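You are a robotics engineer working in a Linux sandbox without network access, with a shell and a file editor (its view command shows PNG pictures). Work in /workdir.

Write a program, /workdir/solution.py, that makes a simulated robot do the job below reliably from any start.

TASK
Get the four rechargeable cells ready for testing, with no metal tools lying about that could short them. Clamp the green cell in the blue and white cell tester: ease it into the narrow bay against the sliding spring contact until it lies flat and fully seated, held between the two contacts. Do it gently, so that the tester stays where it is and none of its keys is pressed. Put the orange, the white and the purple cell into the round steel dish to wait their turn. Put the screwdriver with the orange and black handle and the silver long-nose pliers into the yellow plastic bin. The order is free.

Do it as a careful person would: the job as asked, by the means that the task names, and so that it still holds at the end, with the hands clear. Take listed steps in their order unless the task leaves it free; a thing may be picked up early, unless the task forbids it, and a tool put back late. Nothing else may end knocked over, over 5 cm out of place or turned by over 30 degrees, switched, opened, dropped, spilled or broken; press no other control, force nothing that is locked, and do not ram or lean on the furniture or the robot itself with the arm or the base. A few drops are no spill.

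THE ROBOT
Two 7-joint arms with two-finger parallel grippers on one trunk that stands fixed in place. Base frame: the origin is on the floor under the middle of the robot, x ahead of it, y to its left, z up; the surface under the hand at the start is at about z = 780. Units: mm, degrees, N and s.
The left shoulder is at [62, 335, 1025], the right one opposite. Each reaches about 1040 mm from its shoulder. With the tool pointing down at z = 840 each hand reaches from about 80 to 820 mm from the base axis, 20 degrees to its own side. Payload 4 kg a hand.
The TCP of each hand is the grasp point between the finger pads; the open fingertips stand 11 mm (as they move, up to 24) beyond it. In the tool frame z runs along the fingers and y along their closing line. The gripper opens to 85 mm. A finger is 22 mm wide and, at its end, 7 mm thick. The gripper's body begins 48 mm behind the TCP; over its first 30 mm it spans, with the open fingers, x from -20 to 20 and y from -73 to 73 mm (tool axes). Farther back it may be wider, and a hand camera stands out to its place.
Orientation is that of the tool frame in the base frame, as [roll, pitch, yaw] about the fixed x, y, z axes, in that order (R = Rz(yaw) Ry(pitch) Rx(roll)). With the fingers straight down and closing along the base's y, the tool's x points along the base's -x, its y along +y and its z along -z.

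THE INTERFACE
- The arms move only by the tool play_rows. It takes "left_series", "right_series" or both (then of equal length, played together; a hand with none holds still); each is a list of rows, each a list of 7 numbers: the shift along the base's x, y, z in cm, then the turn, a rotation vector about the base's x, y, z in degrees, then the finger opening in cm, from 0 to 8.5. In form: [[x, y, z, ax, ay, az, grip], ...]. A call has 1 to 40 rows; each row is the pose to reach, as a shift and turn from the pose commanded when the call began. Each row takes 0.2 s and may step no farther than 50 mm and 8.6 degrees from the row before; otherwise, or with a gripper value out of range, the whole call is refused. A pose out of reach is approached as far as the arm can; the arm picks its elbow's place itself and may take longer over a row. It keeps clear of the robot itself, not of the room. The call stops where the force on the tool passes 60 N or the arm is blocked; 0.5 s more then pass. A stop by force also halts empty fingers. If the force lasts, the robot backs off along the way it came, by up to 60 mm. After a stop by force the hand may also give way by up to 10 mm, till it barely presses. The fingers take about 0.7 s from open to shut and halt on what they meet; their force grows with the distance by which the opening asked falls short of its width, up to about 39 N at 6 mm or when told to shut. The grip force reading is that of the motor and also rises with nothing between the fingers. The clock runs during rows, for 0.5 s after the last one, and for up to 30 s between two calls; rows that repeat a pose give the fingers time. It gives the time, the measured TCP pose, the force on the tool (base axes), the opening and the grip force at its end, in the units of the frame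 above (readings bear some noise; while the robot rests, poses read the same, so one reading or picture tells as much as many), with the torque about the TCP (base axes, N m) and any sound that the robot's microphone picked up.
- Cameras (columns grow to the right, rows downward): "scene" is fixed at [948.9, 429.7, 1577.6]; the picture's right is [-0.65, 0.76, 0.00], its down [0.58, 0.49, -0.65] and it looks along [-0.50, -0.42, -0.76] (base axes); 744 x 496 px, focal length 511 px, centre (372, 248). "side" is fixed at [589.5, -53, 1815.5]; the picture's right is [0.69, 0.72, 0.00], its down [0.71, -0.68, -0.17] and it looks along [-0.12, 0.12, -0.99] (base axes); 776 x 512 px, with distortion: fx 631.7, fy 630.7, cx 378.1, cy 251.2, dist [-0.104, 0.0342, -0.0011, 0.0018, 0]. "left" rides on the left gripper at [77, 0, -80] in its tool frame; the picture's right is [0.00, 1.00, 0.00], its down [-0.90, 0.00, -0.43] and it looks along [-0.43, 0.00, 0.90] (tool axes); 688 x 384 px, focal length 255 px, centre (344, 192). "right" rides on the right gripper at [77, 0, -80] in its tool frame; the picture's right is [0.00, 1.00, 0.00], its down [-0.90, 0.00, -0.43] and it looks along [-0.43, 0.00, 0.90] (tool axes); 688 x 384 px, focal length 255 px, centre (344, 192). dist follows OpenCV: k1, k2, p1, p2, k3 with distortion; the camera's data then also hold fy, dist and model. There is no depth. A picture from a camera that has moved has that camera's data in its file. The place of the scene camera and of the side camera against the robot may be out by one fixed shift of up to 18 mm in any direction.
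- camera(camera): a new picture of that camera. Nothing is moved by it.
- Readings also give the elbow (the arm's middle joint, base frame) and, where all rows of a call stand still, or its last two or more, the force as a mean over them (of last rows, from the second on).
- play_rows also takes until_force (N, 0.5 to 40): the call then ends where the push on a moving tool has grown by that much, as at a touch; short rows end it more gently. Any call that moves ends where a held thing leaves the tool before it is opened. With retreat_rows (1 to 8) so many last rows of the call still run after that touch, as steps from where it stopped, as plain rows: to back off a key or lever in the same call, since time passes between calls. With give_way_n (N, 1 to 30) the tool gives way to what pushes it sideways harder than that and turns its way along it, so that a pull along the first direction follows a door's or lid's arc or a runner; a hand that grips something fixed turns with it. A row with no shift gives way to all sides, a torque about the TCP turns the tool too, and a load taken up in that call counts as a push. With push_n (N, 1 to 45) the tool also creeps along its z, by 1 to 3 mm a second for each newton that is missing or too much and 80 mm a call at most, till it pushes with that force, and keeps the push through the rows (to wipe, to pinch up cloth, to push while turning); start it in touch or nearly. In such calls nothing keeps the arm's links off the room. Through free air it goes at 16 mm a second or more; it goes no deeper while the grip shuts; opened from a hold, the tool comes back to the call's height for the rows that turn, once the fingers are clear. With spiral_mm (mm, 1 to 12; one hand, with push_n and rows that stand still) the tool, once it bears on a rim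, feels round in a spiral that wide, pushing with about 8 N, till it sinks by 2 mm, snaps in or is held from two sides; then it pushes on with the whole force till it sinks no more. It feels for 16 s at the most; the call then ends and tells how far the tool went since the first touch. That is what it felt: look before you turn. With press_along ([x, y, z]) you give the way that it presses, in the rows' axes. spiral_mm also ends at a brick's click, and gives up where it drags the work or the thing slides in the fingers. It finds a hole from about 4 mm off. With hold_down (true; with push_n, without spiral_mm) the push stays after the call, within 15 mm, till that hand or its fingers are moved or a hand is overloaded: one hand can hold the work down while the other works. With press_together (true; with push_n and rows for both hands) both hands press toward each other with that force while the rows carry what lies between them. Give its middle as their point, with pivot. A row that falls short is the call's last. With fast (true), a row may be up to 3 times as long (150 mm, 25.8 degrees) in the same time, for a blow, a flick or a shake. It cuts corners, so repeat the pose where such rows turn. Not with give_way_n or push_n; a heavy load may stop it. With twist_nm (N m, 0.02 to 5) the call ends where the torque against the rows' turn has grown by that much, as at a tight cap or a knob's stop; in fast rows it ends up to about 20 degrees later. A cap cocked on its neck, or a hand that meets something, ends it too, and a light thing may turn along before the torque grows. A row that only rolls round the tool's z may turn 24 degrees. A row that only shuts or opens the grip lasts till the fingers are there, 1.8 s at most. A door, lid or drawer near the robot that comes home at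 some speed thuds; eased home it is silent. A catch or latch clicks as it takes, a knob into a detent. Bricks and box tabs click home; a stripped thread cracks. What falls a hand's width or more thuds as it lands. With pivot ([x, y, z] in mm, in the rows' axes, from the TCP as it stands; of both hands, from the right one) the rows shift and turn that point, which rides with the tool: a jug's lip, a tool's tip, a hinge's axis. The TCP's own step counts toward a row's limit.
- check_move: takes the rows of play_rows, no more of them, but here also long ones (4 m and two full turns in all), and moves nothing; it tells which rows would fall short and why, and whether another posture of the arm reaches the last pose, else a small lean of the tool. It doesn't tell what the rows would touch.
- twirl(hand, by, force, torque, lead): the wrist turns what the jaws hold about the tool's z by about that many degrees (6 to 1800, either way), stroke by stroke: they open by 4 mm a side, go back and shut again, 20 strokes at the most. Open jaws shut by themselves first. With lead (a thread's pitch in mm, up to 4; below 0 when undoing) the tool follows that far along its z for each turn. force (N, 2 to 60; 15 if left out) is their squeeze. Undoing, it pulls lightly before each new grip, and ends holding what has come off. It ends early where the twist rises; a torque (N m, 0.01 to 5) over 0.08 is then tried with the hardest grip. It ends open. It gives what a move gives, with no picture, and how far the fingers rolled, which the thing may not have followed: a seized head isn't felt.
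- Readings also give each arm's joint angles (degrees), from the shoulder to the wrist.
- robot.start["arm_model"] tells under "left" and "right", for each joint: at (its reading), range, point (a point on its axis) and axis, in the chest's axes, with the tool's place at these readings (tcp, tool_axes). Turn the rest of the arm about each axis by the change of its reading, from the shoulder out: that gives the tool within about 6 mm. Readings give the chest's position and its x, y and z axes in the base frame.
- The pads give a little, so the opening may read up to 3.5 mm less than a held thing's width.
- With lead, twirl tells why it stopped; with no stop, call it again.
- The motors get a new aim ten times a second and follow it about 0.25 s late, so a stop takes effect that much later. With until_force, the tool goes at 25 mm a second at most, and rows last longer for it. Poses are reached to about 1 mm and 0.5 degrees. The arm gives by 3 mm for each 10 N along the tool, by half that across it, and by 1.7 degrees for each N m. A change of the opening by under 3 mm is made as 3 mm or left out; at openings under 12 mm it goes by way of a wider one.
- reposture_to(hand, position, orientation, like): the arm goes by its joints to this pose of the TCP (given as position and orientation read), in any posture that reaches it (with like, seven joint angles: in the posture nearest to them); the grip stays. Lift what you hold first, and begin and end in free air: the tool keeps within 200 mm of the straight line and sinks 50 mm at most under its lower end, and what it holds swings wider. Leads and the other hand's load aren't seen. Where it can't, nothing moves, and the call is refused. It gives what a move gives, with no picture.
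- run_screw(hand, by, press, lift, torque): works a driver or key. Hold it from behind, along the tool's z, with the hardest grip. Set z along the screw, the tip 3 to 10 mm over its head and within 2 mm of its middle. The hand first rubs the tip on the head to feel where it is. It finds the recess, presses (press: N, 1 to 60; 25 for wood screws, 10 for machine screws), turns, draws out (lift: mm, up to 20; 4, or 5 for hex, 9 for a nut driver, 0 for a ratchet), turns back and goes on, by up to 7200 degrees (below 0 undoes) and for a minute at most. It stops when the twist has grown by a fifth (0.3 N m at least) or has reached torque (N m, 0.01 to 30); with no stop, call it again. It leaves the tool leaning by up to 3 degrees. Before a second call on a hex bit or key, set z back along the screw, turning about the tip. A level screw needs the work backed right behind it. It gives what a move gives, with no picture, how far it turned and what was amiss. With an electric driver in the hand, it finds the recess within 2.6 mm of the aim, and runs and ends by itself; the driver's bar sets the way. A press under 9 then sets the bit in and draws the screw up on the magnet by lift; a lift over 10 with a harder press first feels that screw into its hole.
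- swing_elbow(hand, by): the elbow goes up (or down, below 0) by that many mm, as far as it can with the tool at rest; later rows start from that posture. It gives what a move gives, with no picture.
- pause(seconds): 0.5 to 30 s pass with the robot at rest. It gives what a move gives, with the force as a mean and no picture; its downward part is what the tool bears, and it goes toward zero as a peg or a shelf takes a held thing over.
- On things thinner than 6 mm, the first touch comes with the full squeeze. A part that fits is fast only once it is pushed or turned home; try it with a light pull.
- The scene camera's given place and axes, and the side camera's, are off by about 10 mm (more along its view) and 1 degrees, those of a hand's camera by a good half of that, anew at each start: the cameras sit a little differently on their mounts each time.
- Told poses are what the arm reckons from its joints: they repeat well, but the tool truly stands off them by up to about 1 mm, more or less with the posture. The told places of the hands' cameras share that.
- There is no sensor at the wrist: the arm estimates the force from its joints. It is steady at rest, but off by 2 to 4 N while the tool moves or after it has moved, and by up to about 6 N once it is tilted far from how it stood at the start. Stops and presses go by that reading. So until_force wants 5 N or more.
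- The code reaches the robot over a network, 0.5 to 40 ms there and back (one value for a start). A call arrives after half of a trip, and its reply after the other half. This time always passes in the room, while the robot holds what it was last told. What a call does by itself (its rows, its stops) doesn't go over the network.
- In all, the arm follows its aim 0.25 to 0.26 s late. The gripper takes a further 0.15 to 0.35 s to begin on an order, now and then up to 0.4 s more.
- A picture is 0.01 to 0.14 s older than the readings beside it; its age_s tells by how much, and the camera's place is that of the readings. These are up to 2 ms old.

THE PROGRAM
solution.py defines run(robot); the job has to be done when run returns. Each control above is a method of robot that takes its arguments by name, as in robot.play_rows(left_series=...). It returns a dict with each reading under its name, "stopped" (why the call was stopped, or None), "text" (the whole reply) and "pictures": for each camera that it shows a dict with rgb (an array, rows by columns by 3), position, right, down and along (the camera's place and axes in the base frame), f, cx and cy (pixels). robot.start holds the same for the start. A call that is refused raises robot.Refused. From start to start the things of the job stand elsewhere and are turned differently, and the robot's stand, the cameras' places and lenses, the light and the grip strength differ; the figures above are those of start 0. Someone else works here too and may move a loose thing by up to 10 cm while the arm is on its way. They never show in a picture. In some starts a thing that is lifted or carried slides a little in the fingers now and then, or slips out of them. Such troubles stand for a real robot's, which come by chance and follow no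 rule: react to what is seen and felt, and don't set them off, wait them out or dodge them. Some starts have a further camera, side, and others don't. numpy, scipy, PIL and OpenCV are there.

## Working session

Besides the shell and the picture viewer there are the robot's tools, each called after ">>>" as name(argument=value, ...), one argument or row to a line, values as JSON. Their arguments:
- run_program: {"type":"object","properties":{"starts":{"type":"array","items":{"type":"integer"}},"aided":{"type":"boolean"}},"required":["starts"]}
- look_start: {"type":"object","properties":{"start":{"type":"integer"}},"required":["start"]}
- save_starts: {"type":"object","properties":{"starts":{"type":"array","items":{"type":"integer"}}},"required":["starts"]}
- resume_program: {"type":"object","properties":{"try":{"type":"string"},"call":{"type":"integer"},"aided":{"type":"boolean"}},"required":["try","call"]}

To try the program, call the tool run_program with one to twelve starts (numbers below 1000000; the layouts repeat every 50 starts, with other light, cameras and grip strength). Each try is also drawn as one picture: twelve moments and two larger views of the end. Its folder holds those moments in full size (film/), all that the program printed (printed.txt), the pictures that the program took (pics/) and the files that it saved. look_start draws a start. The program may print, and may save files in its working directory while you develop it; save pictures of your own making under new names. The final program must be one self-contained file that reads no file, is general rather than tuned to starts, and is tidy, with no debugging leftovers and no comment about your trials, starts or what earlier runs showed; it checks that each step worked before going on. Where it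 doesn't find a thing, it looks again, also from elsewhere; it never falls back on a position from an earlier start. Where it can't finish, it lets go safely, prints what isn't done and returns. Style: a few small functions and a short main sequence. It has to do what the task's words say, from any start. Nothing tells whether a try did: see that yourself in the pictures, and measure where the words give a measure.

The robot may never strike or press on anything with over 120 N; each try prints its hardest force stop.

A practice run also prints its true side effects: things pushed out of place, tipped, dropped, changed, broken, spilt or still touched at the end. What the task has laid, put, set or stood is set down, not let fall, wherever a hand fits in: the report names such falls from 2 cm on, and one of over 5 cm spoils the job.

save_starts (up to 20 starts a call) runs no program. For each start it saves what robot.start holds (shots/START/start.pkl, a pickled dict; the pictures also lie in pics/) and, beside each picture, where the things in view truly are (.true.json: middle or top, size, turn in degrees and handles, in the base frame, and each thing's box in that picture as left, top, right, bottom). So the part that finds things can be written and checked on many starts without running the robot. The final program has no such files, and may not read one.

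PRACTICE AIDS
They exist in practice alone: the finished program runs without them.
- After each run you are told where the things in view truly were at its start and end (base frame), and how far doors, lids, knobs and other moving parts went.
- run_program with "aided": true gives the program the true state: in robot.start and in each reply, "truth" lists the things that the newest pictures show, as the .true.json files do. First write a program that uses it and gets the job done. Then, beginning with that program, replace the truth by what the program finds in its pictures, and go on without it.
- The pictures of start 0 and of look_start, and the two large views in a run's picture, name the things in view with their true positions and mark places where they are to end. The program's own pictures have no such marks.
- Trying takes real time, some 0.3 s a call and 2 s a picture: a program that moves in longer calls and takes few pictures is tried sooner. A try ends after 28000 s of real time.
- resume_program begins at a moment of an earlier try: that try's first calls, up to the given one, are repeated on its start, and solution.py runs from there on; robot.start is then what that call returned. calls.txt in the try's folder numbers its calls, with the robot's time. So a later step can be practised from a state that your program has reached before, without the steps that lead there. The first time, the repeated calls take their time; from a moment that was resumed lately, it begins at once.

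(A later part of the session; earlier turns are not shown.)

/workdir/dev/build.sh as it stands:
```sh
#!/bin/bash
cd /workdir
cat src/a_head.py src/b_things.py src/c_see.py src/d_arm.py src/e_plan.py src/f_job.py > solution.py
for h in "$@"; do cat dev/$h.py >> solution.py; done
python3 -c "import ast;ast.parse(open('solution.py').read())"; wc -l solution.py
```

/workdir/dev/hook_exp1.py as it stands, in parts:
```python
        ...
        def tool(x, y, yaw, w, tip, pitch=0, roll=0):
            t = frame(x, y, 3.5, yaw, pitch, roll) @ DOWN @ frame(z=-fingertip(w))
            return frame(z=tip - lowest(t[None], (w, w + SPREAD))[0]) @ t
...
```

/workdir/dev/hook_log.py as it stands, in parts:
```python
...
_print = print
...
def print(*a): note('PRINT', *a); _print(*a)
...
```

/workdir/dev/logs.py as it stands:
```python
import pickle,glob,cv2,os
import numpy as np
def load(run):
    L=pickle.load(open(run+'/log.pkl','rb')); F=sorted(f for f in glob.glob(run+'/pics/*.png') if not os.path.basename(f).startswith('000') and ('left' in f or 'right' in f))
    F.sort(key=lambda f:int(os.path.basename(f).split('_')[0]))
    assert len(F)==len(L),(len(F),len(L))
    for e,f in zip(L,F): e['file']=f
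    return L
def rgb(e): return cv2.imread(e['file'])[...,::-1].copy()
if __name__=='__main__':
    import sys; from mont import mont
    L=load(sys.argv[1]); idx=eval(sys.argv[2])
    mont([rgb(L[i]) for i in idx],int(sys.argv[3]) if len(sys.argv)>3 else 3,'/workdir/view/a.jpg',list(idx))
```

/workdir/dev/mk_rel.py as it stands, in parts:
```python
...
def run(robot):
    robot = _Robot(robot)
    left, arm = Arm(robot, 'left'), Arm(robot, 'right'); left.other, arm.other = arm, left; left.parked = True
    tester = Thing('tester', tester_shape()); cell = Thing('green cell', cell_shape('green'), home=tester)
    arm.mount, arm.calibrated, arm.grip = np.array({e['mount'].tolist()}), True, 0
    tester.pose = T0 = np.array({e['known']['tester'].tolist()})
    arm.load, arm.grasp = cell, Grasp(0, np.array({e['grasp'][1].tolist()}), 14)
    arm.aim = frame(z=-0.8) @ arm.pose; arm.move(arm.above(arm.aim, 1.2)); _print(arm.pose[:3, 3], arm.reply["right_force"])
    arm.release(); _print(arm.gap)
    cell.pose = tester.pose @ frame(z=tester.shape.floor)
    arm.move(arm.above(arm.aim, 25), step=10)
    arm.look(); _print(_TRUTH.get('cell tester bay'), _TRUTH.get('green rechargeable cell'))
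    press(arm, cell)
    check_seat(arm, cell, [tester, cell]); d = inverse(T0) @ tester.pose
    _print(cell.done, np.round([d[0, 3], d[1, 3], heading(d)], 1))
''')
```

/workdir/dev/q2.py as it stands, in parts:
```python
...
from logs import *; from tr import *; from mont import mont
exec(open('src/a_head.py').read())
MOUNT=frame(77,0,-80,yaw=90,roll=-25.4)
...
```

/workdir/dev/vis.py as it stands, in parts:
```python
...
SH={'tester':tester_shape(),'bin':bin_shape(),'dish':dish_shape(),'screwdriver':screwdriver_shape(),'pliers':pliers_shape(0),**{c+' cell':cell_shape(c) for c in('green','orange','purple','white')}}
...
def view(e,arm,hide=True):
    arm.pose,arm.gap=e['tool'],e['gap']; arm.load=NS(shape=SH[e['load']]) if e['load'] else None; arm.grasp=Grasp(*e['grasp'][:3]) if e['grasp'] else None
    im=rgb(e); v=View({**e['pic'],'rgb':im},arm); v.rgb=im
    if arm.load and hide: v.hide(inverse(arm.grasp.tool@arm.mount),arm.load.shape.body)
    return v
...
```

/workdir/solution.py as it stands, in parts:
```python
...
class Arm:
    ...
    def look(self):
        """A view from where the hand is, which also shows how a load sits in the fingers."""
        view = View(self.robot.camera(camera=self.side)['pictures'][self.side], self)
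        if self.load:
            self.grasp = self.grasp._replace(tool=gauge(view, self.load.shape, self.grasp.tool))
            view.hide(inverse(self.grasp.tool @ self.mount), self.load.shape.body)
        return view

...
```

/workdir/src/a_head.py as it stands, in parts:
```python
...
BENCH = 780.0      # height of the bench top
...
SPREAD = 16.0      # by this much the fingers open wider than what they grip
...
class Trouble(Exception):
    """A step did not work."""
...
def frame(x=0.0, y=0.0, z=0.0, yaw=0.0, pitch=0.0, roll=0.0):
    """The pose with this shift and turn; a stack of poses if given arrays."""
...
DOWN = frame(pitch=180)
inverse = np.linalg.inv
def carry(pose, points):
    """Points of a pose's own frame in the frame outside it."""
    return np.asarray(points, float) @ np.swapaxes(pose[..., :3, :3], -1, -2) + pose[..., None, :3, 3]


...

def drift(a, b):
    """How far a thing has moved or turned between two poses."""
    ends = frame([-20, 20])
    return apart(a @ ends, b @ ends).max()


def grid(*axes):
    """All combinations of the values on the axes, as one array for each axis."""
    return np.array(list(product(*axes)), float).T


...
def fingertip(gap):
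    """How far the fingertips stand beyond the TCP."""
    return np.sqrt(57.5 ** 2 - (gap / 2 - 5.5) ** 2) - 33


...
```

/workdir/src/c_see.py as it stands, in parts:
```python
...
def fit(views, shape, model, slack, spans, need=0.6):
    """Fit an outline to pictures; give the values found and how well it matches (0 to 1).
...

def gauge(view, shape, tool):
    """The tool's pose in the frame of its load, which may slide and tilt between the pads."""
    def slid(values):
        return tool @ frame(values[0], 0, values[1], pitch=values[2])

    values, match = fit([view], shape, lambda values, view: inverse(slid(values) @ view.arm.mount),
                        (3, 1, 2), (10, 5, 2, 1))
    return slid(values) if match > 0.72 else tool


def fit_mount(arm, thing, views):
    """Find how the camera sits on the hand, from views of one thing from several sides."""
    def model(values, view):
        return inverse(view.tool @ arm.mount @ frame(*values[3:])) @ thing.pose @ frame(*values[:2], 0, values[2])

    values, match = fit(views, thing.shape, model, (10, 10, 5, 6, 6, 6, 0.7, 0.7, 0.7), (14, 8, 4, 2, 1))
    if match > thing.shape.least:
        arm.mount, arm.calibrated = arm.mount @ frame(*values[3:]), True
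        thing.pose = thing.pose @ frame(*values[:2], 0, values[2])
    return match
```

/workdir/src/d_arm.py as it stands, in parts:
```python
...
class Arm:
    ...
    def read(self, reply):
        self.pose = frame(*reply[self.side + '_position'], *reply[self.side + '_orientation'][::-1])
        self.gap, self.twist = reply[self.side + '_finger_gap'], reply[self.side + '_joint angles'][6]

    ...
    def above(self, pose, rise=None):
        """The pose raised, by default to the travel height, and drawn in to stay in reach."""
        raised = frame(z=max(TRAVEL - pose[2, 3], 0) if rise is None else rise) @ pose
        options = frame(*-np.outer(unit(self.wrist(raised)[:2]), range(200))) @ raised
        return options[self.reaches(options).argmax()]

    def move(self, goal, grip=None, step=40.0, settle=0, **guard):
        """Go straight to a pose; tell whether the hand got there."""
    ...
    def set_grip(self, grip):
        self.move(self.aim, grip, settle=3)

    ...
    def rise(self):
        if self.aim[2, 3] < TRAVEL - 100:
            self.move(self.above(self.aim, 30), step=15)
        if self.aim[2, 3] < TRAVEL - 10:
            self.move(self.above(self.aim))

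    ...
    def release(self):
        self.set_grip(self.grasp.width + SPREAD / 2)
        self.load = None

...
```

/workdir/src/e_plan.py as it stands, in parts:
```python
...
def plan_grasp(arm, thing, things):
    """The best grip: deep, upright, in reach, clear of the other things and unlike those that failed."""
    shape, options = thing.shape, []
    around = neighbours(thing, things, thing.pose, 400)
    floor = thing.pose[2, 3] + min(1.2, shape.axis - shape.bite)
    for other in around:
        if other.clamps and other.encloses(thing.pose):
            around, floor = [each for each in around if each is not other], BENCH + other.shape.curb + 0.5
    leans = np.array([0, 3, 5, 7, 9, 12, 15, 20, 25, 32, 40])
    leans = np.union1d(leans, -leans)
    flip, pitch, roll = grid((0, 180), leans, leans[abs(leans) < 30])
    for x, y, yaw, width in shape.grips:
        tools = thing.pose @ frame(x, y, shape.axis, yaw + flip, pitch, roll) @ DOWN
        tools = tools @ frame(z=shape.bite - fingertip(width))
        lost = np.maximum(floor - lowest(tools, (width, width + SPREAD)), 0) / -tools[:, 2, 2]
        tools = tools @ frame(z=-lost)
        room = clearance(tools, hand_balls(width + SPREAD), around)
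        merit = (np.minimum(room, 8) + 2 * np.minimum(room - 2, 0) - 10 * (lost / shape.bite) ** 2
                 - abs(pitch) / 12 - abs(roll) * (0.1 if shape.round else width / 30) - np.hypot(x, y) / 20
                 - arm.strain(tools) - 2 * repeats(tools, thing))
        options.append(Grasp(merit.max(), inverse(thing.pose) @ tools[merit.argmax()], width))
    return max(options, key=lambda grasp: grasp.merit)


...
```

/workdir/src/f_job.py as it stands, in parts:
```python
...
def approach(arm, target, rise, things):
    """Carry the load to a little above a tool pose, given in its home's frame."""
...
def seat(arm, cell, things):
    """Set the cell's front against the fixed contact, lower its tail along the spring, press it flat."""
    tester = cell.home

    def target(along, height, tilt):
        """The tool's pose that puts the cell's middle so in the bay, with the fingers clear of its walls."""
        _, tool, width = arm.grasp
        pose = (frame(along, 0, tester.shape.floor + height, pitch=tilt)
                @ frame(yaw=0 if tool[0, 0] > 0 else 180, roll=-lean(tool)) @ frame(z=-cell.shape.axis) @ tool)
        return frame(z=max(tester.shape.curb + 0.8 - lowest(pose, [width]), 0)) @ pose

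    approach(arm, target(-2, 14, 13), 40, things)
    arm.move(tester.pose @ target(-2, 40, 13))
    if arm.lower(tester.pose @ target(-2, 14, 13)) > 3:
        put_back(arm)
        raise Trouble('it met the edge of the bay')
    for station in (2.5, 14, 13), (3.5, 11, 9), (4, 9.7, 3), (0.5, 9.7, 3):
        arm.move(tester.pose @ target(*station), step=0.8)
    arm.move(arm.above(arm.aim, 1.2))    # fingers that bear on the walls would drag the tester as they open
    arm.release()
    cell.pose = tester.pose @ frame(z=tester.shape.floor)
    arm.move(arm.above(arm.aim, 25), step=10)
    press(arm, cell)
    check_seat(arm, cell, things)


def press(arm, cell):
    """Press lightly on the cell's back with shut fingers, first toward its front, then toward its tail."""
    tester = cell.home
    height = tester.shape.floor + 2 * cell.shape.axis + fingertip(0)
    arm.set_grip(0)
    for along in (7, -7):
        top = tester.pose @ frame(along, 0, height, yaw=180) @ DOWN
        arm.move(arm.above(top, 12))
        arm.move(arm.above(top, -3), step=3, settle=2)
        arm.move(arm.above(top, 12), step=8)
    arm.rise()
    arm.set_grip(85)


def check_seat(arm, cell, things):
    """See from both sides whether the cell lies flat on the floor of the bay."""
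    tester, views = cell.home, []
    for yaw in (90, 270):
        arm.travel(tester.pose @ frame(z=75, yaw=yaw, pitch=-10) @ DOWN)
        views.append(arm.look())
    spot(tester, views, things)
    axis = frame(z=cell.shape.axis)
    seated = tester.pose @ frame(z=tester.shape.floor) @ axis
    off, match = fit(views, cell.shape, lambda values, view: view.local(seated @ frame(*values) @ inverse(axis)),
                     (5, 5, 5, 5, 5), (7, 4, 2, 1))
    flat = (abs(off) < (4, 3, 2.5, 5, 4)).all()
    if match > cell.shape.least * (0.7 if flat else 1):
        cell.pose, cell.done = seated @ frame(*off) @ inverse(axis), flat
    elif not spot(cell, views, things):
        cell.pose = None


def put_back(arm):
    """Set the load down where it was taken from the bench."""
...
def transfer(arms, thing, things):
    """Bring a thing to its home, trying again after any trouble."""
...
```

```bash
cd /workdir/dev; cat > gdist.py <<'E'
import sys
from vis import *
R=[]
for run in sorted(r for q in sys.argv[1].split('|') for r in glob.glob('/workdir/runs/'+q)):
    L=pickle.load(open(run+'/log.pkl','rb'))
    for i,e in enumerate(L[:-1]):
        if e['load']:
            if 'lift' in e['tag']: tool=e['grasp'][1]
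            arm=NS(mount=e['mount'],calibrated=True); v=view(e,arm,hide=False); shape=SH[e['load']]
            slid=lambda x: tool@frame(x[0],0,x[1],pitch=x[2])
            m=lambda x,view: inverse(slid(x)@arm.mount)
            x,a=fit([v],shape,m,(3,1,2),(10,5,2,1)); _,b=fit([v],shape,m,(3,1,2),())
            R.append((run[-12:],i,e['load'],x,a,b,np.linalg.norm(((inverse(slid(x))-inverse(tool))@frame(z=shape.axis))[:3,3])))
pickle.dump(R,open(sys.argv[2],'wb'))
E
(timeout 550 python3 gdist.py '026*|027*' /tmp/g1.pkl & timeout 550 python3 gdist.py '029*|036*' /tmp/g2.pkl; wait); python3 - <<'E'
import pickle,numpy as np
R=pickle.load(open('/tmp/g1.pkl','rb'))+pickle.load(open('/tmp/g2.pkl','rb'))
for n in sorted({r[2] for r in R}):
    S=[r for r in R if r[2]==n]; G=[r for r in S if r[4]>.72]
    X=np.abs([r[3] for r in G]); print(n,len(S),len(G),'p90',np.percentile(X,90,axis=0).round(1),'max',X.max(0).round(1),'shift p90,max',np.percentile([r[6] for r in G],[90,100]).round(1),'match0 p10,50',np.percentile([r[5] for r in S],[10,50]).round(2),'gain p90,max',np.percentile([r[4]-r[5] for r in G],[90,100]).round(2))
for r in R:
    if r[4]>.72 and (r[6]>3 or abs(r[3][2])>6): print(r[0],r[1],r[2],r[3].round(1),round(r[4],2),round(r[5],2),round(r[6],1))
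E
```

```text
Traceback (most recent call last):
  File "/workdir/dev/gdist.py", line 9, in <module>
    arm=NS(mount=e['mount'],calibrated=True); v=view(e,arm,hide=False); shape=SH[e['load']]
                                                ~~~~^^^^^^^^^^^^^^^^^^
  File "/workdir/dev/vis.py", line 10, in view
    im=rgb(e); v=View({**e['pic'],'rgb':im},arm); v.rgb=im
  File "/workdir/dev/logs.py", line 9, in rgb
    def rgb(e): return cv2.imread(e['file'])[...,::-1].copy()
                                  ~^^^^^^^^
KeyError: 'file'
Traceback (most recent call last):
  File "/workdir/dev/gdist.py", line 9, in <module>
    arm=NS(mount=e['mount'],calibrated=True); v=view(e,arm,hide=False); shape=SH[e['load']]
                                                ~~~~^^^^^^^^^^^^^^^^^^
  File "/workdir/dev/vis.py", line 10, in view
    im=rgb(e); v=View({**e['pic'],'rgb':im},arm); v.rgb=im
  File "/workdir/dev/logs.py", line 9, in rgb
    def rgb(e): return cv2.imread(e['file'])[...,::-1].copy()
                                  ~^^^^^^^^
KeyError: 'file'
Traceback (most recent call last):
  File "<stdin>", line 2, in <module>
FileNotFoundError: [Errno 2] No such file or directory: '/tmp/g1.pkl'
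```

```bash
cd /workdir/dev; sed -n 1,9p logs.py | cut -c1-200; sed -i "s/L=pickle.load(open(run+'\/log.pkl','rb'))/L=load(run)/" gdist.py; cat > gshow.py <<'E'
import pickle,numpy as np
R=pickle.load(open('/tmp/g1.pkl','rb'))+pickle.load(open('/tmp/g2.pkl','rb'))
for n in sorted({r[2] for r in R}):
    S=[r for r in R if r[2]==n]; G=[r for r in S if r[4]>.72]
    X=np.abs([r[3] for r in G]); print(n,len(S),len(G),'p90',np.percentile(X,90,axis=0).round(1),'max',X.max(0).round(1),'shift p90,max',np.percentile([r[6] for r in G],[90,100]).round(1),'match0 p10,50',np.percentile([r[5] for r in S],[10,50]).round(2),'gain p90,max',np.percentile([r[4]-r[5] for r in G],[90,100]).round(2))
for r in R:
    if r[4]>.72 and (r[6]>3.5 or abs(r[3][2])>6): print(r[0],r[1],r[2],r[3].round(1),round(r[4],2),round(r[5],2),round(r[6],1))
E
(timeout 550 python3 gdist.py '026*|027*' /tmp/g1.pkl & timeout 550 python3 gdist.py '029*|036*' /tmp/g2.pkl; wait); python3 gshow.py
```

```text
import pickle,glob,cv2,os
import numpy as np
def load(run):
    L=pickle.load(open(run+'/log.pkl','rb')); F=sorted(f for f in glob.glob(run+'/pics/*.png') if not os.path.basename(f).startswith('000') and ('left' in f or 'right' in f))
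    F.sort(key=lambda f:int(os.path.basename(f).split('_')[0]))
    assert len(F)==len(L),(len(F),len(L))
    for e,f in zip(L,F): e['file']=f
    return L
def rgb(e): return cv2.imread(e['file'])[...,::-1].copy()
green cell 105 105 p90 [2.6 0.8 3.8] max [3.9 1.2 4.7] shift p90,max [1.5 2.8] match0 p10,50 [0.69 0.81] gain p90,max [0.21 0.27]
orange cell 98 98 p90 [1.5 0.9 3.3] max [6.9 2.  6.8] shift p90,max [1.3 4.8] match0 p10,50 [0.68 0.77] gain p90,max [0.18 0.27]
pliers 96 31 p90 [6.2 2.1 8.8] max [ 7.9  6.2 12.1] shift p90,max [10.5 11.3] match0 p10,50 [0.27 0.57] gain p90,max [0.46 0.52]
purple cell 96 89 p90 [1.9 0.7 3.4] max [2.7 1.3 4. ] shift p90,max [1.3 1.8] match0 p10,50 [0.6 0.7] gain p90,max [0.17 0.23]
screwdriver 96 65 p90 [1.3 2.3 6.4] max [1.9 4.4 7.4] shift p90,max [2.6 4.3] match0 p10,50 [0.55 0.6 ] gain p90,max [0.23 0.26]
white cell 113 35 p90 [6.9 1.8 7.5] max [7.3 2.2 7.9] shift p90,max [4.6 4.8] match0 p10,50 [0.36 0.56] gain p90,max [0.25 0.41]
/026_start56 18 pliers [ 4.7 -1.4 -1.7] 0.74 0.68 4.3
/026_start57 18 pliers [ 3.7 -0.8 -4.9] 0.78 0.64 4.5
/026_start57 43 white cell [-6.7  2.2  7.1] 0.88 0.92 4.6
/026_start57 45 white cell [-6.7  2.2  7.2] 0.88 0.91 4.7
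/026_start58 23 pliers [ 3.2  2.  -7.5] 0.75 0.33 6.3
/026_start58 30 screwdriver [0.3 0.6 6.4] 0.8 0.57 1.9
/026_start58 31 screwdriver [0.2 0.6 6.4] 0.84 0.61 1.8
/026_start58 32 screwdriver [ 0.6 -0.1  7. ] 0.82 0.6 2.3
/026_start60 20 pliers [ 4.6 -1.1 -9.1] 0.74 0.56 11.0
/026_start61 24 screwdriver [-1.3  4.4  4.9] 0.77 0.58 4.3
/026_start61 25 screwdriver [-1.9  4.2  5.6] 0.73 0.55 4.1
/026_start61 26 screwdriver [-1.1  3.8  5.3] 0.75 0.56 3.8
027_start110 20 pliers [-6.8  5.9 -1.4] 0.73 0.27 10.5
027_start110 22 pliers [-6.4  6.2 -2.1] 0.74 0.27 11.3
/027_start64 18 pliers [ 1.5 -0.9 -4.4] 0.79 0.77 3.8
/027_start64 24 screwdriver [0.7 0.4 6.2] 0.81 0.63 2.1
/027_start65 30 white cell [-7.   1.6  7.3] 0.73 0.76 4.6
/027_start66 24 screwdriver [ 0.5 -0.3  6.9] 0.78 0.59 2.2
/027_start66 26 screwdriver [-0.5  1.6  6.2] 0.79 0.56 1.8
/027_start67 26 screwdriver [-0.8  1.4  6. ] 0.73 0.56 1.5
/027_start68 31 white cell [-6.2  1.4  6.9] 0.9 0.73 3.9
/029_start69 31 white cell [-5.4  1.2  7.2] 0.82 0.76 3.0
/029_start69 32 white cell [-5.6  1.3  7.7] 0.84 0.8 3.1
/029_start70 21 pliers [-6.2 -0.  12.1] 0.89 0.38 1.9
/029_start70 22 pliers [-5.  -2.3 10.9] 0.75 0.23 2.4
/029_start72 20 pliers [ 2.2  1.5 -8.8] 0.75 0.69 10.9
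/029_start72 25 screwdriver [-1.   0.5  6.2] 0.79 0.57 1.6
/029_start72 26 screwdriver [-1.1  0.9  6.3] 0.8 0.56 2.0
/029_start73 31 white cell [-5.5  1.7  5.7] 0.91 0.82 3.8
036_start112 60 white cell [-7.3  1.7  7.9] 0.81 0.56 4.7
036_start112 63 white cell [-7.3  1.9  7.8] 0.83 0.7 4.8
036_start112 64 white cell [-7.1  1.8  7.6] 0.9 0.78 4.7
/036_start79 46 orange cell [-6.9  2.   6.8] 0.75 0.85 4.8
/036_start80 18 pliers [ 0.7 -0.5 -4.2] 0.75 0.69 4.1
/036_start80 19 pliers [ 0.4  2.1 -3.9] 0.74 0.69 6.4
/036_start80 20 pliers [ 0.4  1.1 -4.1] 0.82 0.73 5.7
/036_start80 36 white cell [ 4.4  0.2 -2.3] 0.73 0.32 3.5
/036_start83 18 pliers [-7.9  0.7  7.7] 0.73 0.26 9.0
/036_start84 24 screwdriver [ 0.7 -1.4  7.2] 0.8 0.59 2.8
/036_start84 25 screwdriver [ 0.1 -0.8  7.2] 0.79 0.54 2.0
/036_start84 26 screwdriver [ 0.2 -1.2  7.4] 0.8 0.54 2.3
```

```bash
cd /workdir/dev; cat > gsens.py <<'E'
import sys
from vis import *
S=[(0,0,0),(2,0,0),(-2,0,0),(3.5,0,0),(-3.5,0,0),(6,0,0),(-6,0,0),(0,2.5,0),(0,-2.5,0),(0,0,7),(0,0,-7),(0,0,14),(0,0,-14)]
R={s:[] for s in S}
for run in sorted(r for q in sys.argv[1].split('|') for r in glob.glob('/workdir/runs/'+q)):
    L=load(run); k=[i for i,e in enumerate(L) if e['load']=='green cell']
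    t0=L[k[0]]['grasp'][1]; e=L[k[2]]
    arm=NS(mount=e['mount'],calibrated=True); v=view(e,arm,hide=False); shape=SH[e['load']]
    for s in S:
        tool=frame(z=7)@frame(s[0],0,s[1],pitch=s[2])@frame(z=-7)@t0
        slid=lambda x: tool@frame(x[0],0,x[1],pitch=x[2])
        m=lambda x,view: inverse(slid(x)@arm.mount)
        x,a=fit([v],shape,m,(3,1,2),(10,5,2,1)); _,b=fit([v],shape,m,(3,1,2),())
        d=frame(z=-7)@slid(x)@inverse(t0)@frame(z=7)
        R[s].append((a,a-b,abs(d[0,3]),abs(d[2,3]),abs(np.degrees(np.arcsin(d[2,0])))))
for s in S:
    r=np.array(R[s]); print(s,'match p10',np.percentile(r[:,0],10).round(2),'gain',np.percentile(r[:,1],[0,25,50,100]).round(2),'left err p50',np.median(r[:,2:],0).round(1),'max',r[:,2:].max(0).round(1))
E
timeout 550 python3 gsens.py '026*|027*|029*|036*'
```

```text
(0, 0, 0) match p10 0.87 gain [-0.01  0.01  0.06  0.26] left err p50 [0.3 0.3 0.7] max [1.6 1.1 4.1]
(2, 0, 0) match p10 0.86 gain [0.14 0.23 0.29 0.55] left err p50 [0.4 0.3 0.7] max [1.6 1.2 4. ]
(-2, 0, 0) match p10 0.87 gain [0.11 0.19 0.27 0.51] left err p50 [0.4 0.3 0.6] max [1.6 1.1 3.9]
(3.5, 0, 0) match p10 0.86 gain [0.24 0.5  0.55 0.66] left err p50 [0.4 0.3 0.8] max [1.5 1.4 4. ]
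(-3.5, 0, 0) match p10 0.86 gain [0.03 0.41 0.52 0.64] left err p50 [0.5 0.3 0.6] max [1.7 1.1 4.1]
(6, 0, 0) match p10 0.86 gain [0.53 0.65 0.68 0.74] left err p50 [0.4 0.3 1. ] max [1.5 1.8 4. ]
(-6, 0, 0) match p10 0.87 gain [0.4  0.63 0.65 0.74] left err p50 [0.5 0.3 0.8] max [1.8 1.3 4.2]
(0, 2.5, 0) match p10 0.84 gain [0.01 0.28 0.31 0.47] left err p50 [1.6 2.  1.8] max [2.9 3.  6.7]
(0, -2.5, 0) match p10 0.83 gain [0.07 0.18 0.25 0.46] left err p50 [1.5 2.1 1.5] max [3.1 3.  2.9]
(0, 0, 7) match p10 0.86 gain [0.06 0.12 0.32 0.56] left err p50 [0.8 0.8 1.8] max [2.1 2.1 6.9]
(0, 0, -7) match p10 0.81 gain [0.06 0.26 0.38 0.59] left err p50 [0.7 0.7 1.7] max [1.6 2.  5. ]
(0, 0, 14) match p10 0.55 gain [-0.02  0.28  0.4   0.81] left err p50 [2.  1.5 7.6] max [ 5.8  2.8 13.1]
(0, 0, -14) match p10 0.53 gain [0.2  0.31 0.38 0.72] left err p50 [2.1 1.5 7.4] max [ 6.8  2.2 12.6]
```

```bash
cd /workdir; for r in runs/026_* runs/027_* runs/029_* runs/036_*; do grep "seat/press/move" $r/log.txt | awk -v r=${r#runs/} '{gsub(/[][]/," "); n++; if (n%3==2) printf "%s ", $6} END{printf "| "}'; done | fold -w 200; echo; python3 - <<'E'
p='src/a_head.py'; s=open(p).read()
old=s[s.index('def drift(a, b):'):s.index('def grid(')]
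s=s.replace(old,'''def drift(a, b):
    """How far a thing has moved or turned between two poses; a change of height counts fivefold."""
    ends = [(-20, 0, 0), (20, 0, 0)]
    return np.linalg.norm((carry(a, ends) - carry(b, ends)) * (1, 1, 5), axis=1).max()


''')
open(p,'w').write(s)

p='src/c_see.py'; s=open(p).read()
old=s[s.index('def gauge('):s.index('def fit_mount(')]
s=s.replace(old,'''def gauge(view, shape, tool):
    """The tool's pose in the frame of its load: as it was, unless the load has clearly slid or tilted."""
    def slid(values):
        return tool @ frame(values[0], 0, values[1], pitch=values[2])

    def model(values, view):
        return inverse(slid(values) @ view.arm.mount)

    _, unmoved = fit([view], shape, model, (3, 1, 2), ())
    values, match = fit([view], shape, model, (3, 1, 2), (10, 5, 2, 1))
    return slid(values) if match > max(0.72, unmoved + 0.3) else tool


''')
open(p,'w').write(s)

p='src/d_arm.py'; s=open(p).read()
s=s.replace("self.set_grip(self.grasp.width + SPREAD / 2)","self.set_grip(max(self.gap, self.grasp.width) + SPREAD / 2)")
open(p,'w').write(s)

p='src/e_plan.py'; s=open(p).read()
s=s.replace("BENCH + other.shape.curb + 0.5","BENCH + other.shape.curb + 2")
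open(p,'w').write(s)

p='src/f_job.py'; s=open(p).read()
s=s.replace("""    press(arm, cell)
    check_seat""","""    press_home(arm, cell)
    check_seat""")
old=s[s.index('def press(arm, cell):'):s.index('def check_seat(')]
s=s.replace(old,'''def press(arm, cell, along, stroke=0):
    """Press lightly on the cell's back, and stroke along it; tell how far it stood proud of its seat."""
    tester = cell.home
    top = tester.pose @ frame(along, 0, tester.shape.floor + 2 * cell.shape.axis + fingertip(0), yaw=180) @ DOWN
    arm.move(arm.above(top, 12))
    arm.move(arm.above(top, -3), step=3, settle=2)
    proud = arm.pose[2, 3] - top[2, 3]
    if stroke:
        arm.move(arm.aim @ frame(stroke), step=0.8, settle=2)
    arm.move(arm.above(arm.aim, 15), step=8)
    return proud


def press_home(arm, cell):
    """Press both ends down with shut fingers. An end that rests on its contact is eased off it."""
    arm.set_grip(0)
    proud = {along: press(arm, cell, along) for along in (7, -7)}
    if min(proud.values()) > 1:
        high = max(proud, key=proud.get)
        press(arm, cell, high, stroke=-high / 2)
        press(arm, cell, -high)
    arm.rise()
    arm.set_grip(85)


''')
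open(p,'w').write(s)
E
python3 - <<'E'
exec(open('/workdir/src/a_head.py').read().split('# ---------------------------------------------------------------- the things')[0])
print((frame(yaw=180)@DOWN@frame(1)).round(2))
E
grep -n " 472.2 s" runs/036_start82/calls.txt; grep -n " 464.7 s" runs/036_start82/calls.txt; grep "seat/press" runs/027_start62/log.txt | cut -c1-100 | head -6
```

```text
836. 836. | 835.3 835.4 | 835.5 835.6 | 835.4 835.2 | 835.6 835.6 | 835.3 835.2 | 835.6 835.4 | 835.1 835.3 | 835.5 835.6 | 842.6 845.8 835.2 835.3 | 835.7 835.6 | 835.6 835.4 | 835.7 835.7 | 835.7 83
5.4 | 835.7 835.8 | 835.5 835.5 | 835.6 835.6 | 835.6 835.2 | 835.1 835.2 | 835.6 835.6 | 835.6 835.6 | 835.7 835.5 | 835.6 835.4 | 835.2 835.2 | 835.6 835.3 | 835.6 835.5 | 835.4 835.5 | 835.4 835.5 
| 835.2 835.2 | 841. 838.9 841. 839.2 835.6 835.6 | 835.5 835.4 | 835.5 835.7 | 
[[ 1. -0. -0.  1.]
 [-0. -1.  0. -0.]
 [-0.  0. -1. -0.]
 [ 0.  0.  0.  1.]]
204:204 472.2 s play_rows
198:198 464.7 s play_rows
   441.7 right seat/press/move/follow [ 470.4 -155.2  847.7] gap 0.0 F [ 1.8 -0.9  2.5] j7 -13.6  
   443.8 right seat/press/move/follow [ 470.7 -155.2  842.6] gap 0.0 F [-3.8 -0.5 18.6] j7 -13.5  
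   444.7 right seat/press/move/follow [ 470.5 -155.6  848.4] gap 0.0 F [ 2.9 -1.2 -0.5] j7 -13.6  
   445.4 right seat/press/move/follow [ 456.  -158.9  848. ] gap 0.0 F [ 2.7 -0.8  1.8] j7 -13.9  
   447.6 right seat/press/move/follow [ 457.8 -157.1  845.8] gap 0.0 F [-0.8 -0.8 25.8] j7 -13.8  
   448.5 right seat/press/move/follow [ 456.2 -157.8  848.1] gap 0.0 F [ 2.  -0.8 -0.3] j7 -14.0  
```

```bash
cd /workdir; python3 - <<'E'
s=open('dev/mk_rel.py').read()
a=s.index("    arm.load, arm.grasp"); b=s.index("    check_seat(arm")
s=s[:a]+"""    cell.pose = tester.pose @ frame(z=tester.shape.floor)
    press_home(arm, cell)
"""+s[b:]
s=s.replace("_print(cell.done,","_print(*[l[:110] for l in _OUT if 'home/press' in l], sep=chr(10)); _print(cell.done,")
open('dev/mk_press.py','w').write(s)
E
python3 dev/mk_press.py 036_start82; grep "press/set_grip" runs/027_start62/log.txt | head -1; grep " 441.0 s\| 440.9 s\| 441.7 s" runs/027_start62/calls.txt
```

```text
1103 solution.py
   441.0 right press/set_grip/move/follow [ 463.7 -156.5  853.1] gap 0.0 F [ 2.4 -1.4  0.3] j7 -13.9  
185 441.0 s play_rows
186 441.7 s play_rows
```

>>> resume_program(
  try="036_start82",
  call=198,
  aided=true,
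)

```text
start 82: the program ran to its end; ended at 515 s after 25 calls; force stops 0; side effects: none; picture: runs/037_start82/film.png
truly, at the start (base frame, mm): green rechargeable cell middle [330.0, 60.0, 787.0], turned -90.0 degrees; cell tester bay top [464.0, -107.0, 798.0], turned -78.0 degrees; orange rechargeable cell middle [310.0, -30.0, 787.0], turned -90.0 degrees; steel parts dish middle [620.0, 225.0, 801.0], turned 162.0 degrees; white rechargeable cell middle [638.0, -56.0, 787.0], turned -11.0 degrees; purple rechargeable cell middle [440.0, -2.0, 787.0], turned 5.0 degrees; cross screwdriver middle [561.0, 74.0, 795.0], turned -170.0 degrees; hardware bin middle [385.0, 215.0, 842.0], turned -90.0 degrees; long-nose pliers middle [760.0, 140.0, 783.0], turned 0.0 degrees; inlet wire middle [364.0, -243.0, 817.0]; mains fan rotor middle [323.0, -203.0, 800.0], turned to -0.0 degrees (shut 0.0, open 360.0); earth wire middle [375.0, -233.0, 806.0]; brown live wire middle [362.0, -246.0, 806.0]; shielding bag with spare parts middle [406.0, -130.0, 786.0], turned -90.0 degrees; tester hold button middle [482.0, -125.0, 800.0], slid to -0.0 (shut 0.0, open 2.0); tester test button middle [495.0, -123.0, 800.0], slid to -0.0 (shut 0.0, open 2.0)
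truly, at the end (base frame, mm): green rechargeable cell middle [467.0, -105.0, 808.0], turned -81.0 degrees; cell tester bay top [466.0, -107.0, 798.0], turned -78.0 degrees; orange rechargeable cell middle [584.0, 222.0, 801.0], turned -132.0 degrees; steel parts dish middle [620.0, 225.0, 801.0], turned 162.0 degrees; white rechargeable cell middle [630.0, 198.0, 801.0], turned -32.0 degrees; purple rechargeable cell middle [640.0, 250.0, 801.0], turned -52.0 degrees; cross screwdriver middle [377.0, 172.0, 796.0], turned -16.0 degrees; hardware bin middle [385.0, 215.0, 842.0], turned -90.0 degrees; long-nose pliers middle [400.0, 234.0, 787.0], turned 85.0 degrees; tester spring contact middle [442.0, -112.0, 804.0], slid to -0.0 (shut 0.0, open 4.0); tester zero button middle [472.0, -126.0, 800.0], slid to -0.0 (shut 0.0, open 2.0); tester off button middle [460.0, -128.0, 800.0], slid to -0.0 (shut 0.0, open 2.0); tester hold button middle [484.0, -124.0, 800.0], slid to -0.0 (shut 0.0, open 2.0); tester test button middle [497.0, -122.0, 800.0], slid to -0.0 (shut 0.0, open 2.0); tester on button middle [511.0, -120.0, 800.0], slid to -0.0 (shut 0.0, open 2.0); blue and white cell tester middle [507.0, -109.0, 795.0], turned -90.0 degrees
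truly, parts that move: mains fan rotor turns from 0 (shut) to 360 (open) degrees: -0 at the start, -0 to -0 on the way, -0 at the end; tester hold button slides from 0 (shut) to 2 (open) mm: -0 at the start, -0 to -0 on the way, -0 at the end; tester test button slides from 0 (shut) to 2 (open) mm: -0 at the start, -0 to -0 on the way, -0 at the end; pliers handle turns from 0 (shut) to 28 (open) degrees: -0 at the start, -0 to 1 on the way, -0 at the end; alcohol spray trigger turns from 0 (shut) to 20 (open) degrees: -0 at the start, -0 to -0 on the way, -0 at the end; tester on button slides from 0 (shut) to 2 (open) mm: -0 at the start, -0 to -0 on the way, -0 at the end; tester spring contact slides from 0 (shut) to 4 (open) mm: -0 at the start, -0 to -0 on the way, -0 at the end; tester zero button slides from 0 (shut) to 2 (open) mm: -0 at the start, -0 to -0 on the way, -0 at the end
   466.8 right press_home/press/move/follow [ 471.3 -105.1  847.8] gap 0.0 F [-1.7 -0.3  0. ] j7 -17.1  
   468.9 right press_home/press/move/follow [ 471.6 -103.8  841.1] gap 0.0 F [-4.1 -0.9 15.3] j7 -17.2  
   469.8 right press_home/press/move/follow [ 470.7 -105.4  847.9] gap 0.0 F [-0.7 -0.8 -1. ] j7 -17.2  
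   470.5 right press_home/press/move/follow [ 457.3 -107.7  849. ] gap 0.0 F [ 0.1  0.  -0.5] j7 -17.7  
   472.6 right press_home/press/move/follow [ 457.3 -107.4  838.9] gap 0.0 F [-3.2  0.5 13.3] j7 -17.7  
   473.5 right press_home/press/move/follow [ 457.5 -108.   847.8] gap 0.0 F [-0.6  0.  -1.2] j7 -17.7  
   474.3 right press_home/press/move/follow [ 470.9 -105.1  847.6] gap 0.0 F [-0.9  0.9  0. ] j7 -17.2  
   476.4 right press_home/press/move/follow [ 471.  -103.8  840.8] gap 0.0 F [-4.3  1.1 16.1] j7 -17.2  
   478.3 right press_home/press/move/follow [ 470.9 -103.9  840.7] gap 0.0 F [ 0.   2.3 14.8] j7 -17.3  
   479.2 right press_home/press/move/follow [ 467.5 -105.7  848.2] gap 0.0 F [ 0.4  0.1 -1.1] j7 -17.4  
   479.9 right press_home/press/move/follow [ 457.7 -107.5  848. ] gap 0.0 F [ 1.3  0.5 -0.7] j7 -17.8  
   482.0 right press_home/press/move/follow [ 457.8 -107.   838.9] gap 0.0 F [-2.9 -0.1 13. ] j7 -17.8  
   482.9 right press_home/press/move/follow [ 457.2 -108.3  848. ] gap 0.0 F [-0.7  0.6 -1.1] j7 -17.7  
False [ 2.8 -0.4  0.1]
```

```bash
cd /workdir; cat >> solution.py <<'E'

def press_home(arm, cell):
    tester = cell.home
    top = tester.pose @ frame(7, 0, tester.shape.floor + 2 * cell.shape.axis + fingertip(0), yaw=180) @ DOWN
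    arm.move(arm.above(top, 12))
    arm.move(arm.above(top, 3), step=3, settle=2)
    for k in range(4):
        arm.move(arm.aim @ frame(-2), step=0.8, settle=1)
        arm.look(); t, c = _TRUTH.get('cell tester bay'), _TRUTH.get('green rechargeable cell')
        _print(arm.pose[:3, 3].round(1), arm.reply['right_force'], t and t['top'], c and c['centre'], _TRUTH.get('tester spring contact', {}).get('now'))
    arm.move(arm.above(arm.aim, 10), step=8)
    _print([press(arm, cell, along).round(1) for along in (7, -7)])
    arm.rise(); arm.set_grip(85); _OUT.clear()
E
```

```text
(no output)
```

>>> resume_program(
  try="036_start82",
  call=198,
  aided=true,
)

```text
start 82: the program ran to its end; ended at 514 s after 28 calls; force stops 0; side effects: none; picture: runs/038_start82/film.png
truly, at the start (base frame, mm): green rechargeable cell middle [330.0, 60.0, 787.0], turned -90.0 degrees; cell tester bay top [464.0, -107.0, 798.0], turned -78.0 degrees; orange rechargeable cell middle [310.0, -30.0, 787.0], turned -90.0 degrees; steel parts dish middle [620.0, 225.0, 801.0], turned 162.0 degrees; white rechargeable cell middle [638.0, -56.0, 787.0], turned -11.0 degrees; purple rechargeable cell middle [440.0, -2.0, 787.0], turned 5.0 degrees; cross screwdriver middle [561.0, 74.0, 795.0], turned -170.0 degrees; hardware bin middle [385.0, 215.0, 842.0], turned -90.0 degrees; long-nose pliers middle [760.0, 140.0, 783.0], turned 0.0 degrees; inlet wire middle [364.0, -243.0, 817.0]; mains fan rotor middle [323.0, -203.0, 800.0], turned to -0.0 degrees (shut 0.0, open 360.0); earth wire middle [375.0, -233.0, 806.0]; brown live wire middle [362.0, -246.0, 806.0]; shielding bag with spare parts middle [406.0, -130.0, 786.0], turned -90.0 degrees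; tester hold button middle [482.0, -125.0, 800.0], slid to -0.0 (shut 0.0, open 2.0); tester test button middle [495.0, -123.0, 800.0], slid to -0.0 (shut 0.0, open 2.0)
truly, at the end (base frame, mm): green rechargeable cell middle [466.0, -105.0, 808.0], turned -81.0 degrees; cell tester bay top [465.0, -107.0, 798.0], turned -78.0 degrees; orange rechargeable cell middle [584.0, 222.0, 801.0], turned -132.0 degrees; steel parts dish middle [620.0, 225.0, 801.0], turned 162.0 degrees; white rechargeable cell middle [630.0, 198.0, 801.0], turned -32.0 degrees; purple rechargeable cell middle [640.0, 250.0, 801.0], turned -52.0 degrees; cross screwdriver middle [377.0, 172.0, 796.0], turned -16.0 degrees; hardware bin middle [385.0, 215.0, 842.0], turned -90.0 degrees; long-nose pliers middle [400.0, 234.0, 787.0], turned 85.0 degrees; tester spring contact middle [441.0, -112.0, 804.0], slid to -0.0 (shut 0.0, open 4.0); tester zero button middle [471.0, -126.0, 800.0], slid to -0.0 (shut 0.0, open 2.0); tester off button middle [459.0, -128.0, 800.0], slid to -0.0 (shut 0.0, open 2.0); tester hold button middle [484.0, -124.0, 800.0], slid to -0.0 (shut 0.0, open 2.0); tester test button middle [497.0, -122.0, 800.0], slid to -0.0 (shut 0.0, open 2.0); tester on button middle [511.0, -120.0, 800.0], slid to -0.0 (shut 0.0, open 2.0); blue and white cell tester middle [507.0, -109.0, 795.0], turned -90.0 degrees
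truly, parts that move: mains fan rotor turns from 0 (shut) to 360 (open) degrees: -0 at the start, -0 to -0 on the way, -0 at the end; tester hold button slides from 0 (shut) to 2 (open) mm: -0 at the start, -0 to -0 on the way, -0 at the end; tester test button slides from 0 (shut) to 2 (open) mm: -0 at the start, -0 to -0 on the way, -0 at the end; tester zero button slides from 0 (shut) to 2 (open) mm: -0 at the start, -0 to -0 on the way, -0 at the end; tester off button slides from 0 (shut) to 2 (open) mm: -0 at the start, -0 to -0 on the way, -0 at the end; tester on button slides from 0 (shut) to 2 (open) mm: -0 at the start, -0 to -0 on the way, -0 at the end; tester spring contact slides from 0 (shut) to 4 (open) mm: -0 at the start, -0 to -0 on the way, -0 at the end
[ 470.1 -104.9  841.2] [1.6, 0.8, 3.3] [465.0, -107.0, 798.0] [466.0, -106.0, 808.0] None
[ 468.5 -105.3  841. ] [1.9, 0.6, 3.4] [465.0, -107.0, 798.0] [466.0, -106.0, 808.0] None
[ 466.6 -105.8  840.6] [2.2, 1.2, 3.5] [465.0, -107.0, 798.0] [466.0, -106.0, 808.0] None
[ 463.3 -107.   840.2] [2.0, 1.5, 1.7] [465.0, -107.0, 798.0] [466.0, -106.0, 808.0] None
[np.float64(4.7), np.float64(2.7)]

False [ 2.4 -0.4  0.2]
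```

```bash
cd /workdir; python3 - <<'E'
p='src/f_job.py'; s=open(p).read()
s=s.replace("    press_home(arm, cell)\n","    press(arm, cell)\n")
old=s[s.index('def press(arm, cell, along'):s.index('def check_seat(')]
s=s.replace(old,'''def press(arm, cell):
    """Press lightly on the cell's back with shut fingers, first toward its front, then toward its tail."""
    tester = cell.home
    height = tester.shape.floor + 2 * cell.shape.axis + fingertip(0)
    arm.set_grip(0)
    for along in (7, -7):
        top = tester.pose @ frame(along, 0, height, yaw=180) @ DOWN
        arm.move(arm.above(top, 12))
        arm.move(arm.above(top, -3), step=3, settle=2)
        arm.move(arm.above(top, 12), step=8)
    arm.rise()
    arm.set_grip(85)


''')
s=s.replace("""    approach(arm, target(-2, 14, 13), 40, things)
""","""    if cell.pose[2, 3] > BENCH + 1:
        put_back(arm)
        raise Trouble('it was not seated, and is to be gripped afresh on the bench')
    approach(arm, target(-2, 14, 13), 40, things)
""")
open(p,'w').write(s)
s=open('dev/mk_press.py').read()
s=s.replace("    press_home(arm, cell)\n","    press(arm, cell); cell.origin = np.array({L[[k for k,q in enumerate(L) if q['load']=='green cell'][0]]['known']['green cell'].tolist()}); left.mount, left.calibrated = np.array({[q for q in L if q['side']=='left'][-1]['mount'].tolist()}), True\n")
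s=s.replace("; d = inverse(T0) @ tester.pose","; transfer((left, arm), cell, [tester, cell]); d = inverse(T0) @ tester.pose")
s=s.replace("[l[:110] for l in _OUT if 'home/press' in l]","[l[:90] for l in _OUT if 'pick_up/set_grip' in l or 'FIT seat' in l or 'GRASP right' in l]")
open('dev/mk_press.py','w').write(s)
E
python3 dev/mk_press.py 036_start82
```

```text
1095 solution.py
```

>>> resume_program(
  try="036_start82",
  call=198,
  aided=true,
)

```text
start 82: the program ran to its end; ended at 640 s after 84 calls; force stops 0; side effects: none; picture: runs/039_start82/film.png
truly, at the start (base frame, mm): green rechargeable cell middle [330.0, 60.0, 787.0], turned -90.0 degrees; cell tester bay top [464.0, -107.0, 798.0], turned -78.0 degrees; orange rechargeable cell middle [310.0, -30.0, 787.0], turned -90.0 degrees; steel parts dish middle [620.0, 225.0, 801.0], turned 162.0 degrees; white rechargeable cell middle [638.0, -56.0, 787.0], turned -11.0 degrees; purple rechargeable cell middle [440.0, -2.0, 787.0], turned 5.0 degrees; cross screwdriver middle [561.0, 74.0, 795.0], turned -170.0 degrees; hardware bin middle [385.0, 215.0, 842.0], turned -90.0 degrees; long-nose pliers middle [760.0, 140.0, 783.0], turned 0.0 degrees; inlet wire middle [364.0, -243.0, 817.0]; mains fan rotor middle [323.0, -203.0, 800.0], turned to -0.0 degrees (shut 0.0, open 360.0); earth wire middle [375.0, -233.0, 806.0]; brown live wire middle [362.0, -246.0, 806.0]; shielding bag with spare parts middle [406.0, -130.0, 786.0], turned -90.0 degrees; tester hold button middle [482.0, -125.0, 800.0], slid to -0.0 (shut 0.0, open 2.0); tester test button middle [495.0, -123.0, 800.0], slid to -0.0 (shut 0.0, open 2.0)
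truly, at the end (base frame, mm): green rechargeable cell middle [466.0, -106.0, 805.0], turned 102.0 degrees; cell tester bay top [465.0, -107.0, 798.0], turned -77.0 degrees; orange rechargeable cell middle [584.0, 222.0, 801.0], turned -132.0 degrees; steel parts dish middle [620.0, 225.0, 801.0], turned 162.0 degrees; white rechargeable cell middle [630.0, 198.0, 801.0], turned -32.0 degrees; purple rechargeable cell middle [640.0, 250.0, 801.0], turned -52.0 degrees; cross screwdriver middle [377.0, 172.0, 796.0], turned -16.0 degrees; hardware bin middle [385.0, 215.0, 842.0], turned -90.0 degrees; long-nose pliers middle [400.0, 234.0, 787.0], turned 85.0 degrees; tester spring contact middle [441.0, -113.0, 804.0], slid to 0.5 (shut 0.0, open 4.0); tester zero button middle [471.0, -126.0, 800.0], slid to -0.0 (shut 0.0, open 2.0); tester off button middle [459.0, -129.0, 800.0], slid to -0.0 (shut 0.0, open 2.0); tester hold button middle [484.0, -124.0, 800.0], slid to -0.0 (shut 0.0, open 2.0); tester test button middle [496.0, -122.0, 800.0], slid to -0.0 (shut 0.0, open 2.0); tester on button middle [511.0, -120.0, 800.0], slid to -0.0 (shut 0.0, open 2.0); blue and white cell tester middle [506.0, -109.0, 795.0], turned -89.0 degrees
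truly, parts that move: mains fan rotor turns from 0 (shut) to 360 (open) degrees: -0 at the start, -0 to -0 on the way, -0 at the end; tester hold button slides from 0 (shut) to 2 (open) mm: -0 at the start, -0 to -0 on the way, -0 at the end; tester test button slides from 0 (shut) to 2 (open) mm: -0 at the start, -0 to -0 on the way, -0 at the end; tester zero button slides from 0 (shut) to 2 (open) mm: -0 at the start, -0 to -0 on the way, -0 at the end; tester off button slides from 0 (shut) to 2 (open) mm: -0 at the start, -0 to -0 on the way, -0 at the end; tester on button slides from 0 (shut) to 2 (open) mm: -0 at the start, -0 to -0 on the way, -0 at the end; tester spring contact slides from 0 (shut) to 4 (open) mm: -0 at the start, -0 to 0.5 on the way, 0.5 at the end; pliers handle turns from 0 (shut) to 28 (open) degrees: -0 at the start, -0 to -0 on the way, -0 at the end
green cell: the green cell moved
green cell: it was not seated, and is to be gripped afresh on the bench
    FIT seat [-0.9  1.   3.4 -0.  -8.2] 0.87
    GRASP right 7.1 [ 2.6 -0.  28. ] [  0.  -7. 180.] 14
   515.5 right pick_up/set_grip/move/follow [ 465.8 -105.7  990.3] gap 30.0 F [-1.1  0.3 -
    GRASP right -4.0 [-0.   0.  31.5] [  0.  -0. 180.] 14
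   517.8 right pick_up/set_grip/move/follow [ 466.2 -106.   990.3] gap 30.0 F [-0.4 -0.6 -
   527.9 right pick_up/set_grip/move/follow [ 465.5 -104.7  829.2] gap 13.7 F [-0.9 -0.2  
    GRASP right 8.0 [ 0.   0.  27.5] [-0. -0.  0.] 14
   562.6 right pick_up/set_grip/move/follow [329.4  61.5 990.1] gap 29.6 F [-0.8  0.1 -0.4
   573.5 right pick_up/set_grip/move/follow [329.2  60.9 807.4] gap 13.7 F [0.6 1.2 0.3] j
    FIT seat [ 0.83  0.35 -0.39  0.28 -1.23] 0.83
True [ 2.2 -0.7  0.6]
```

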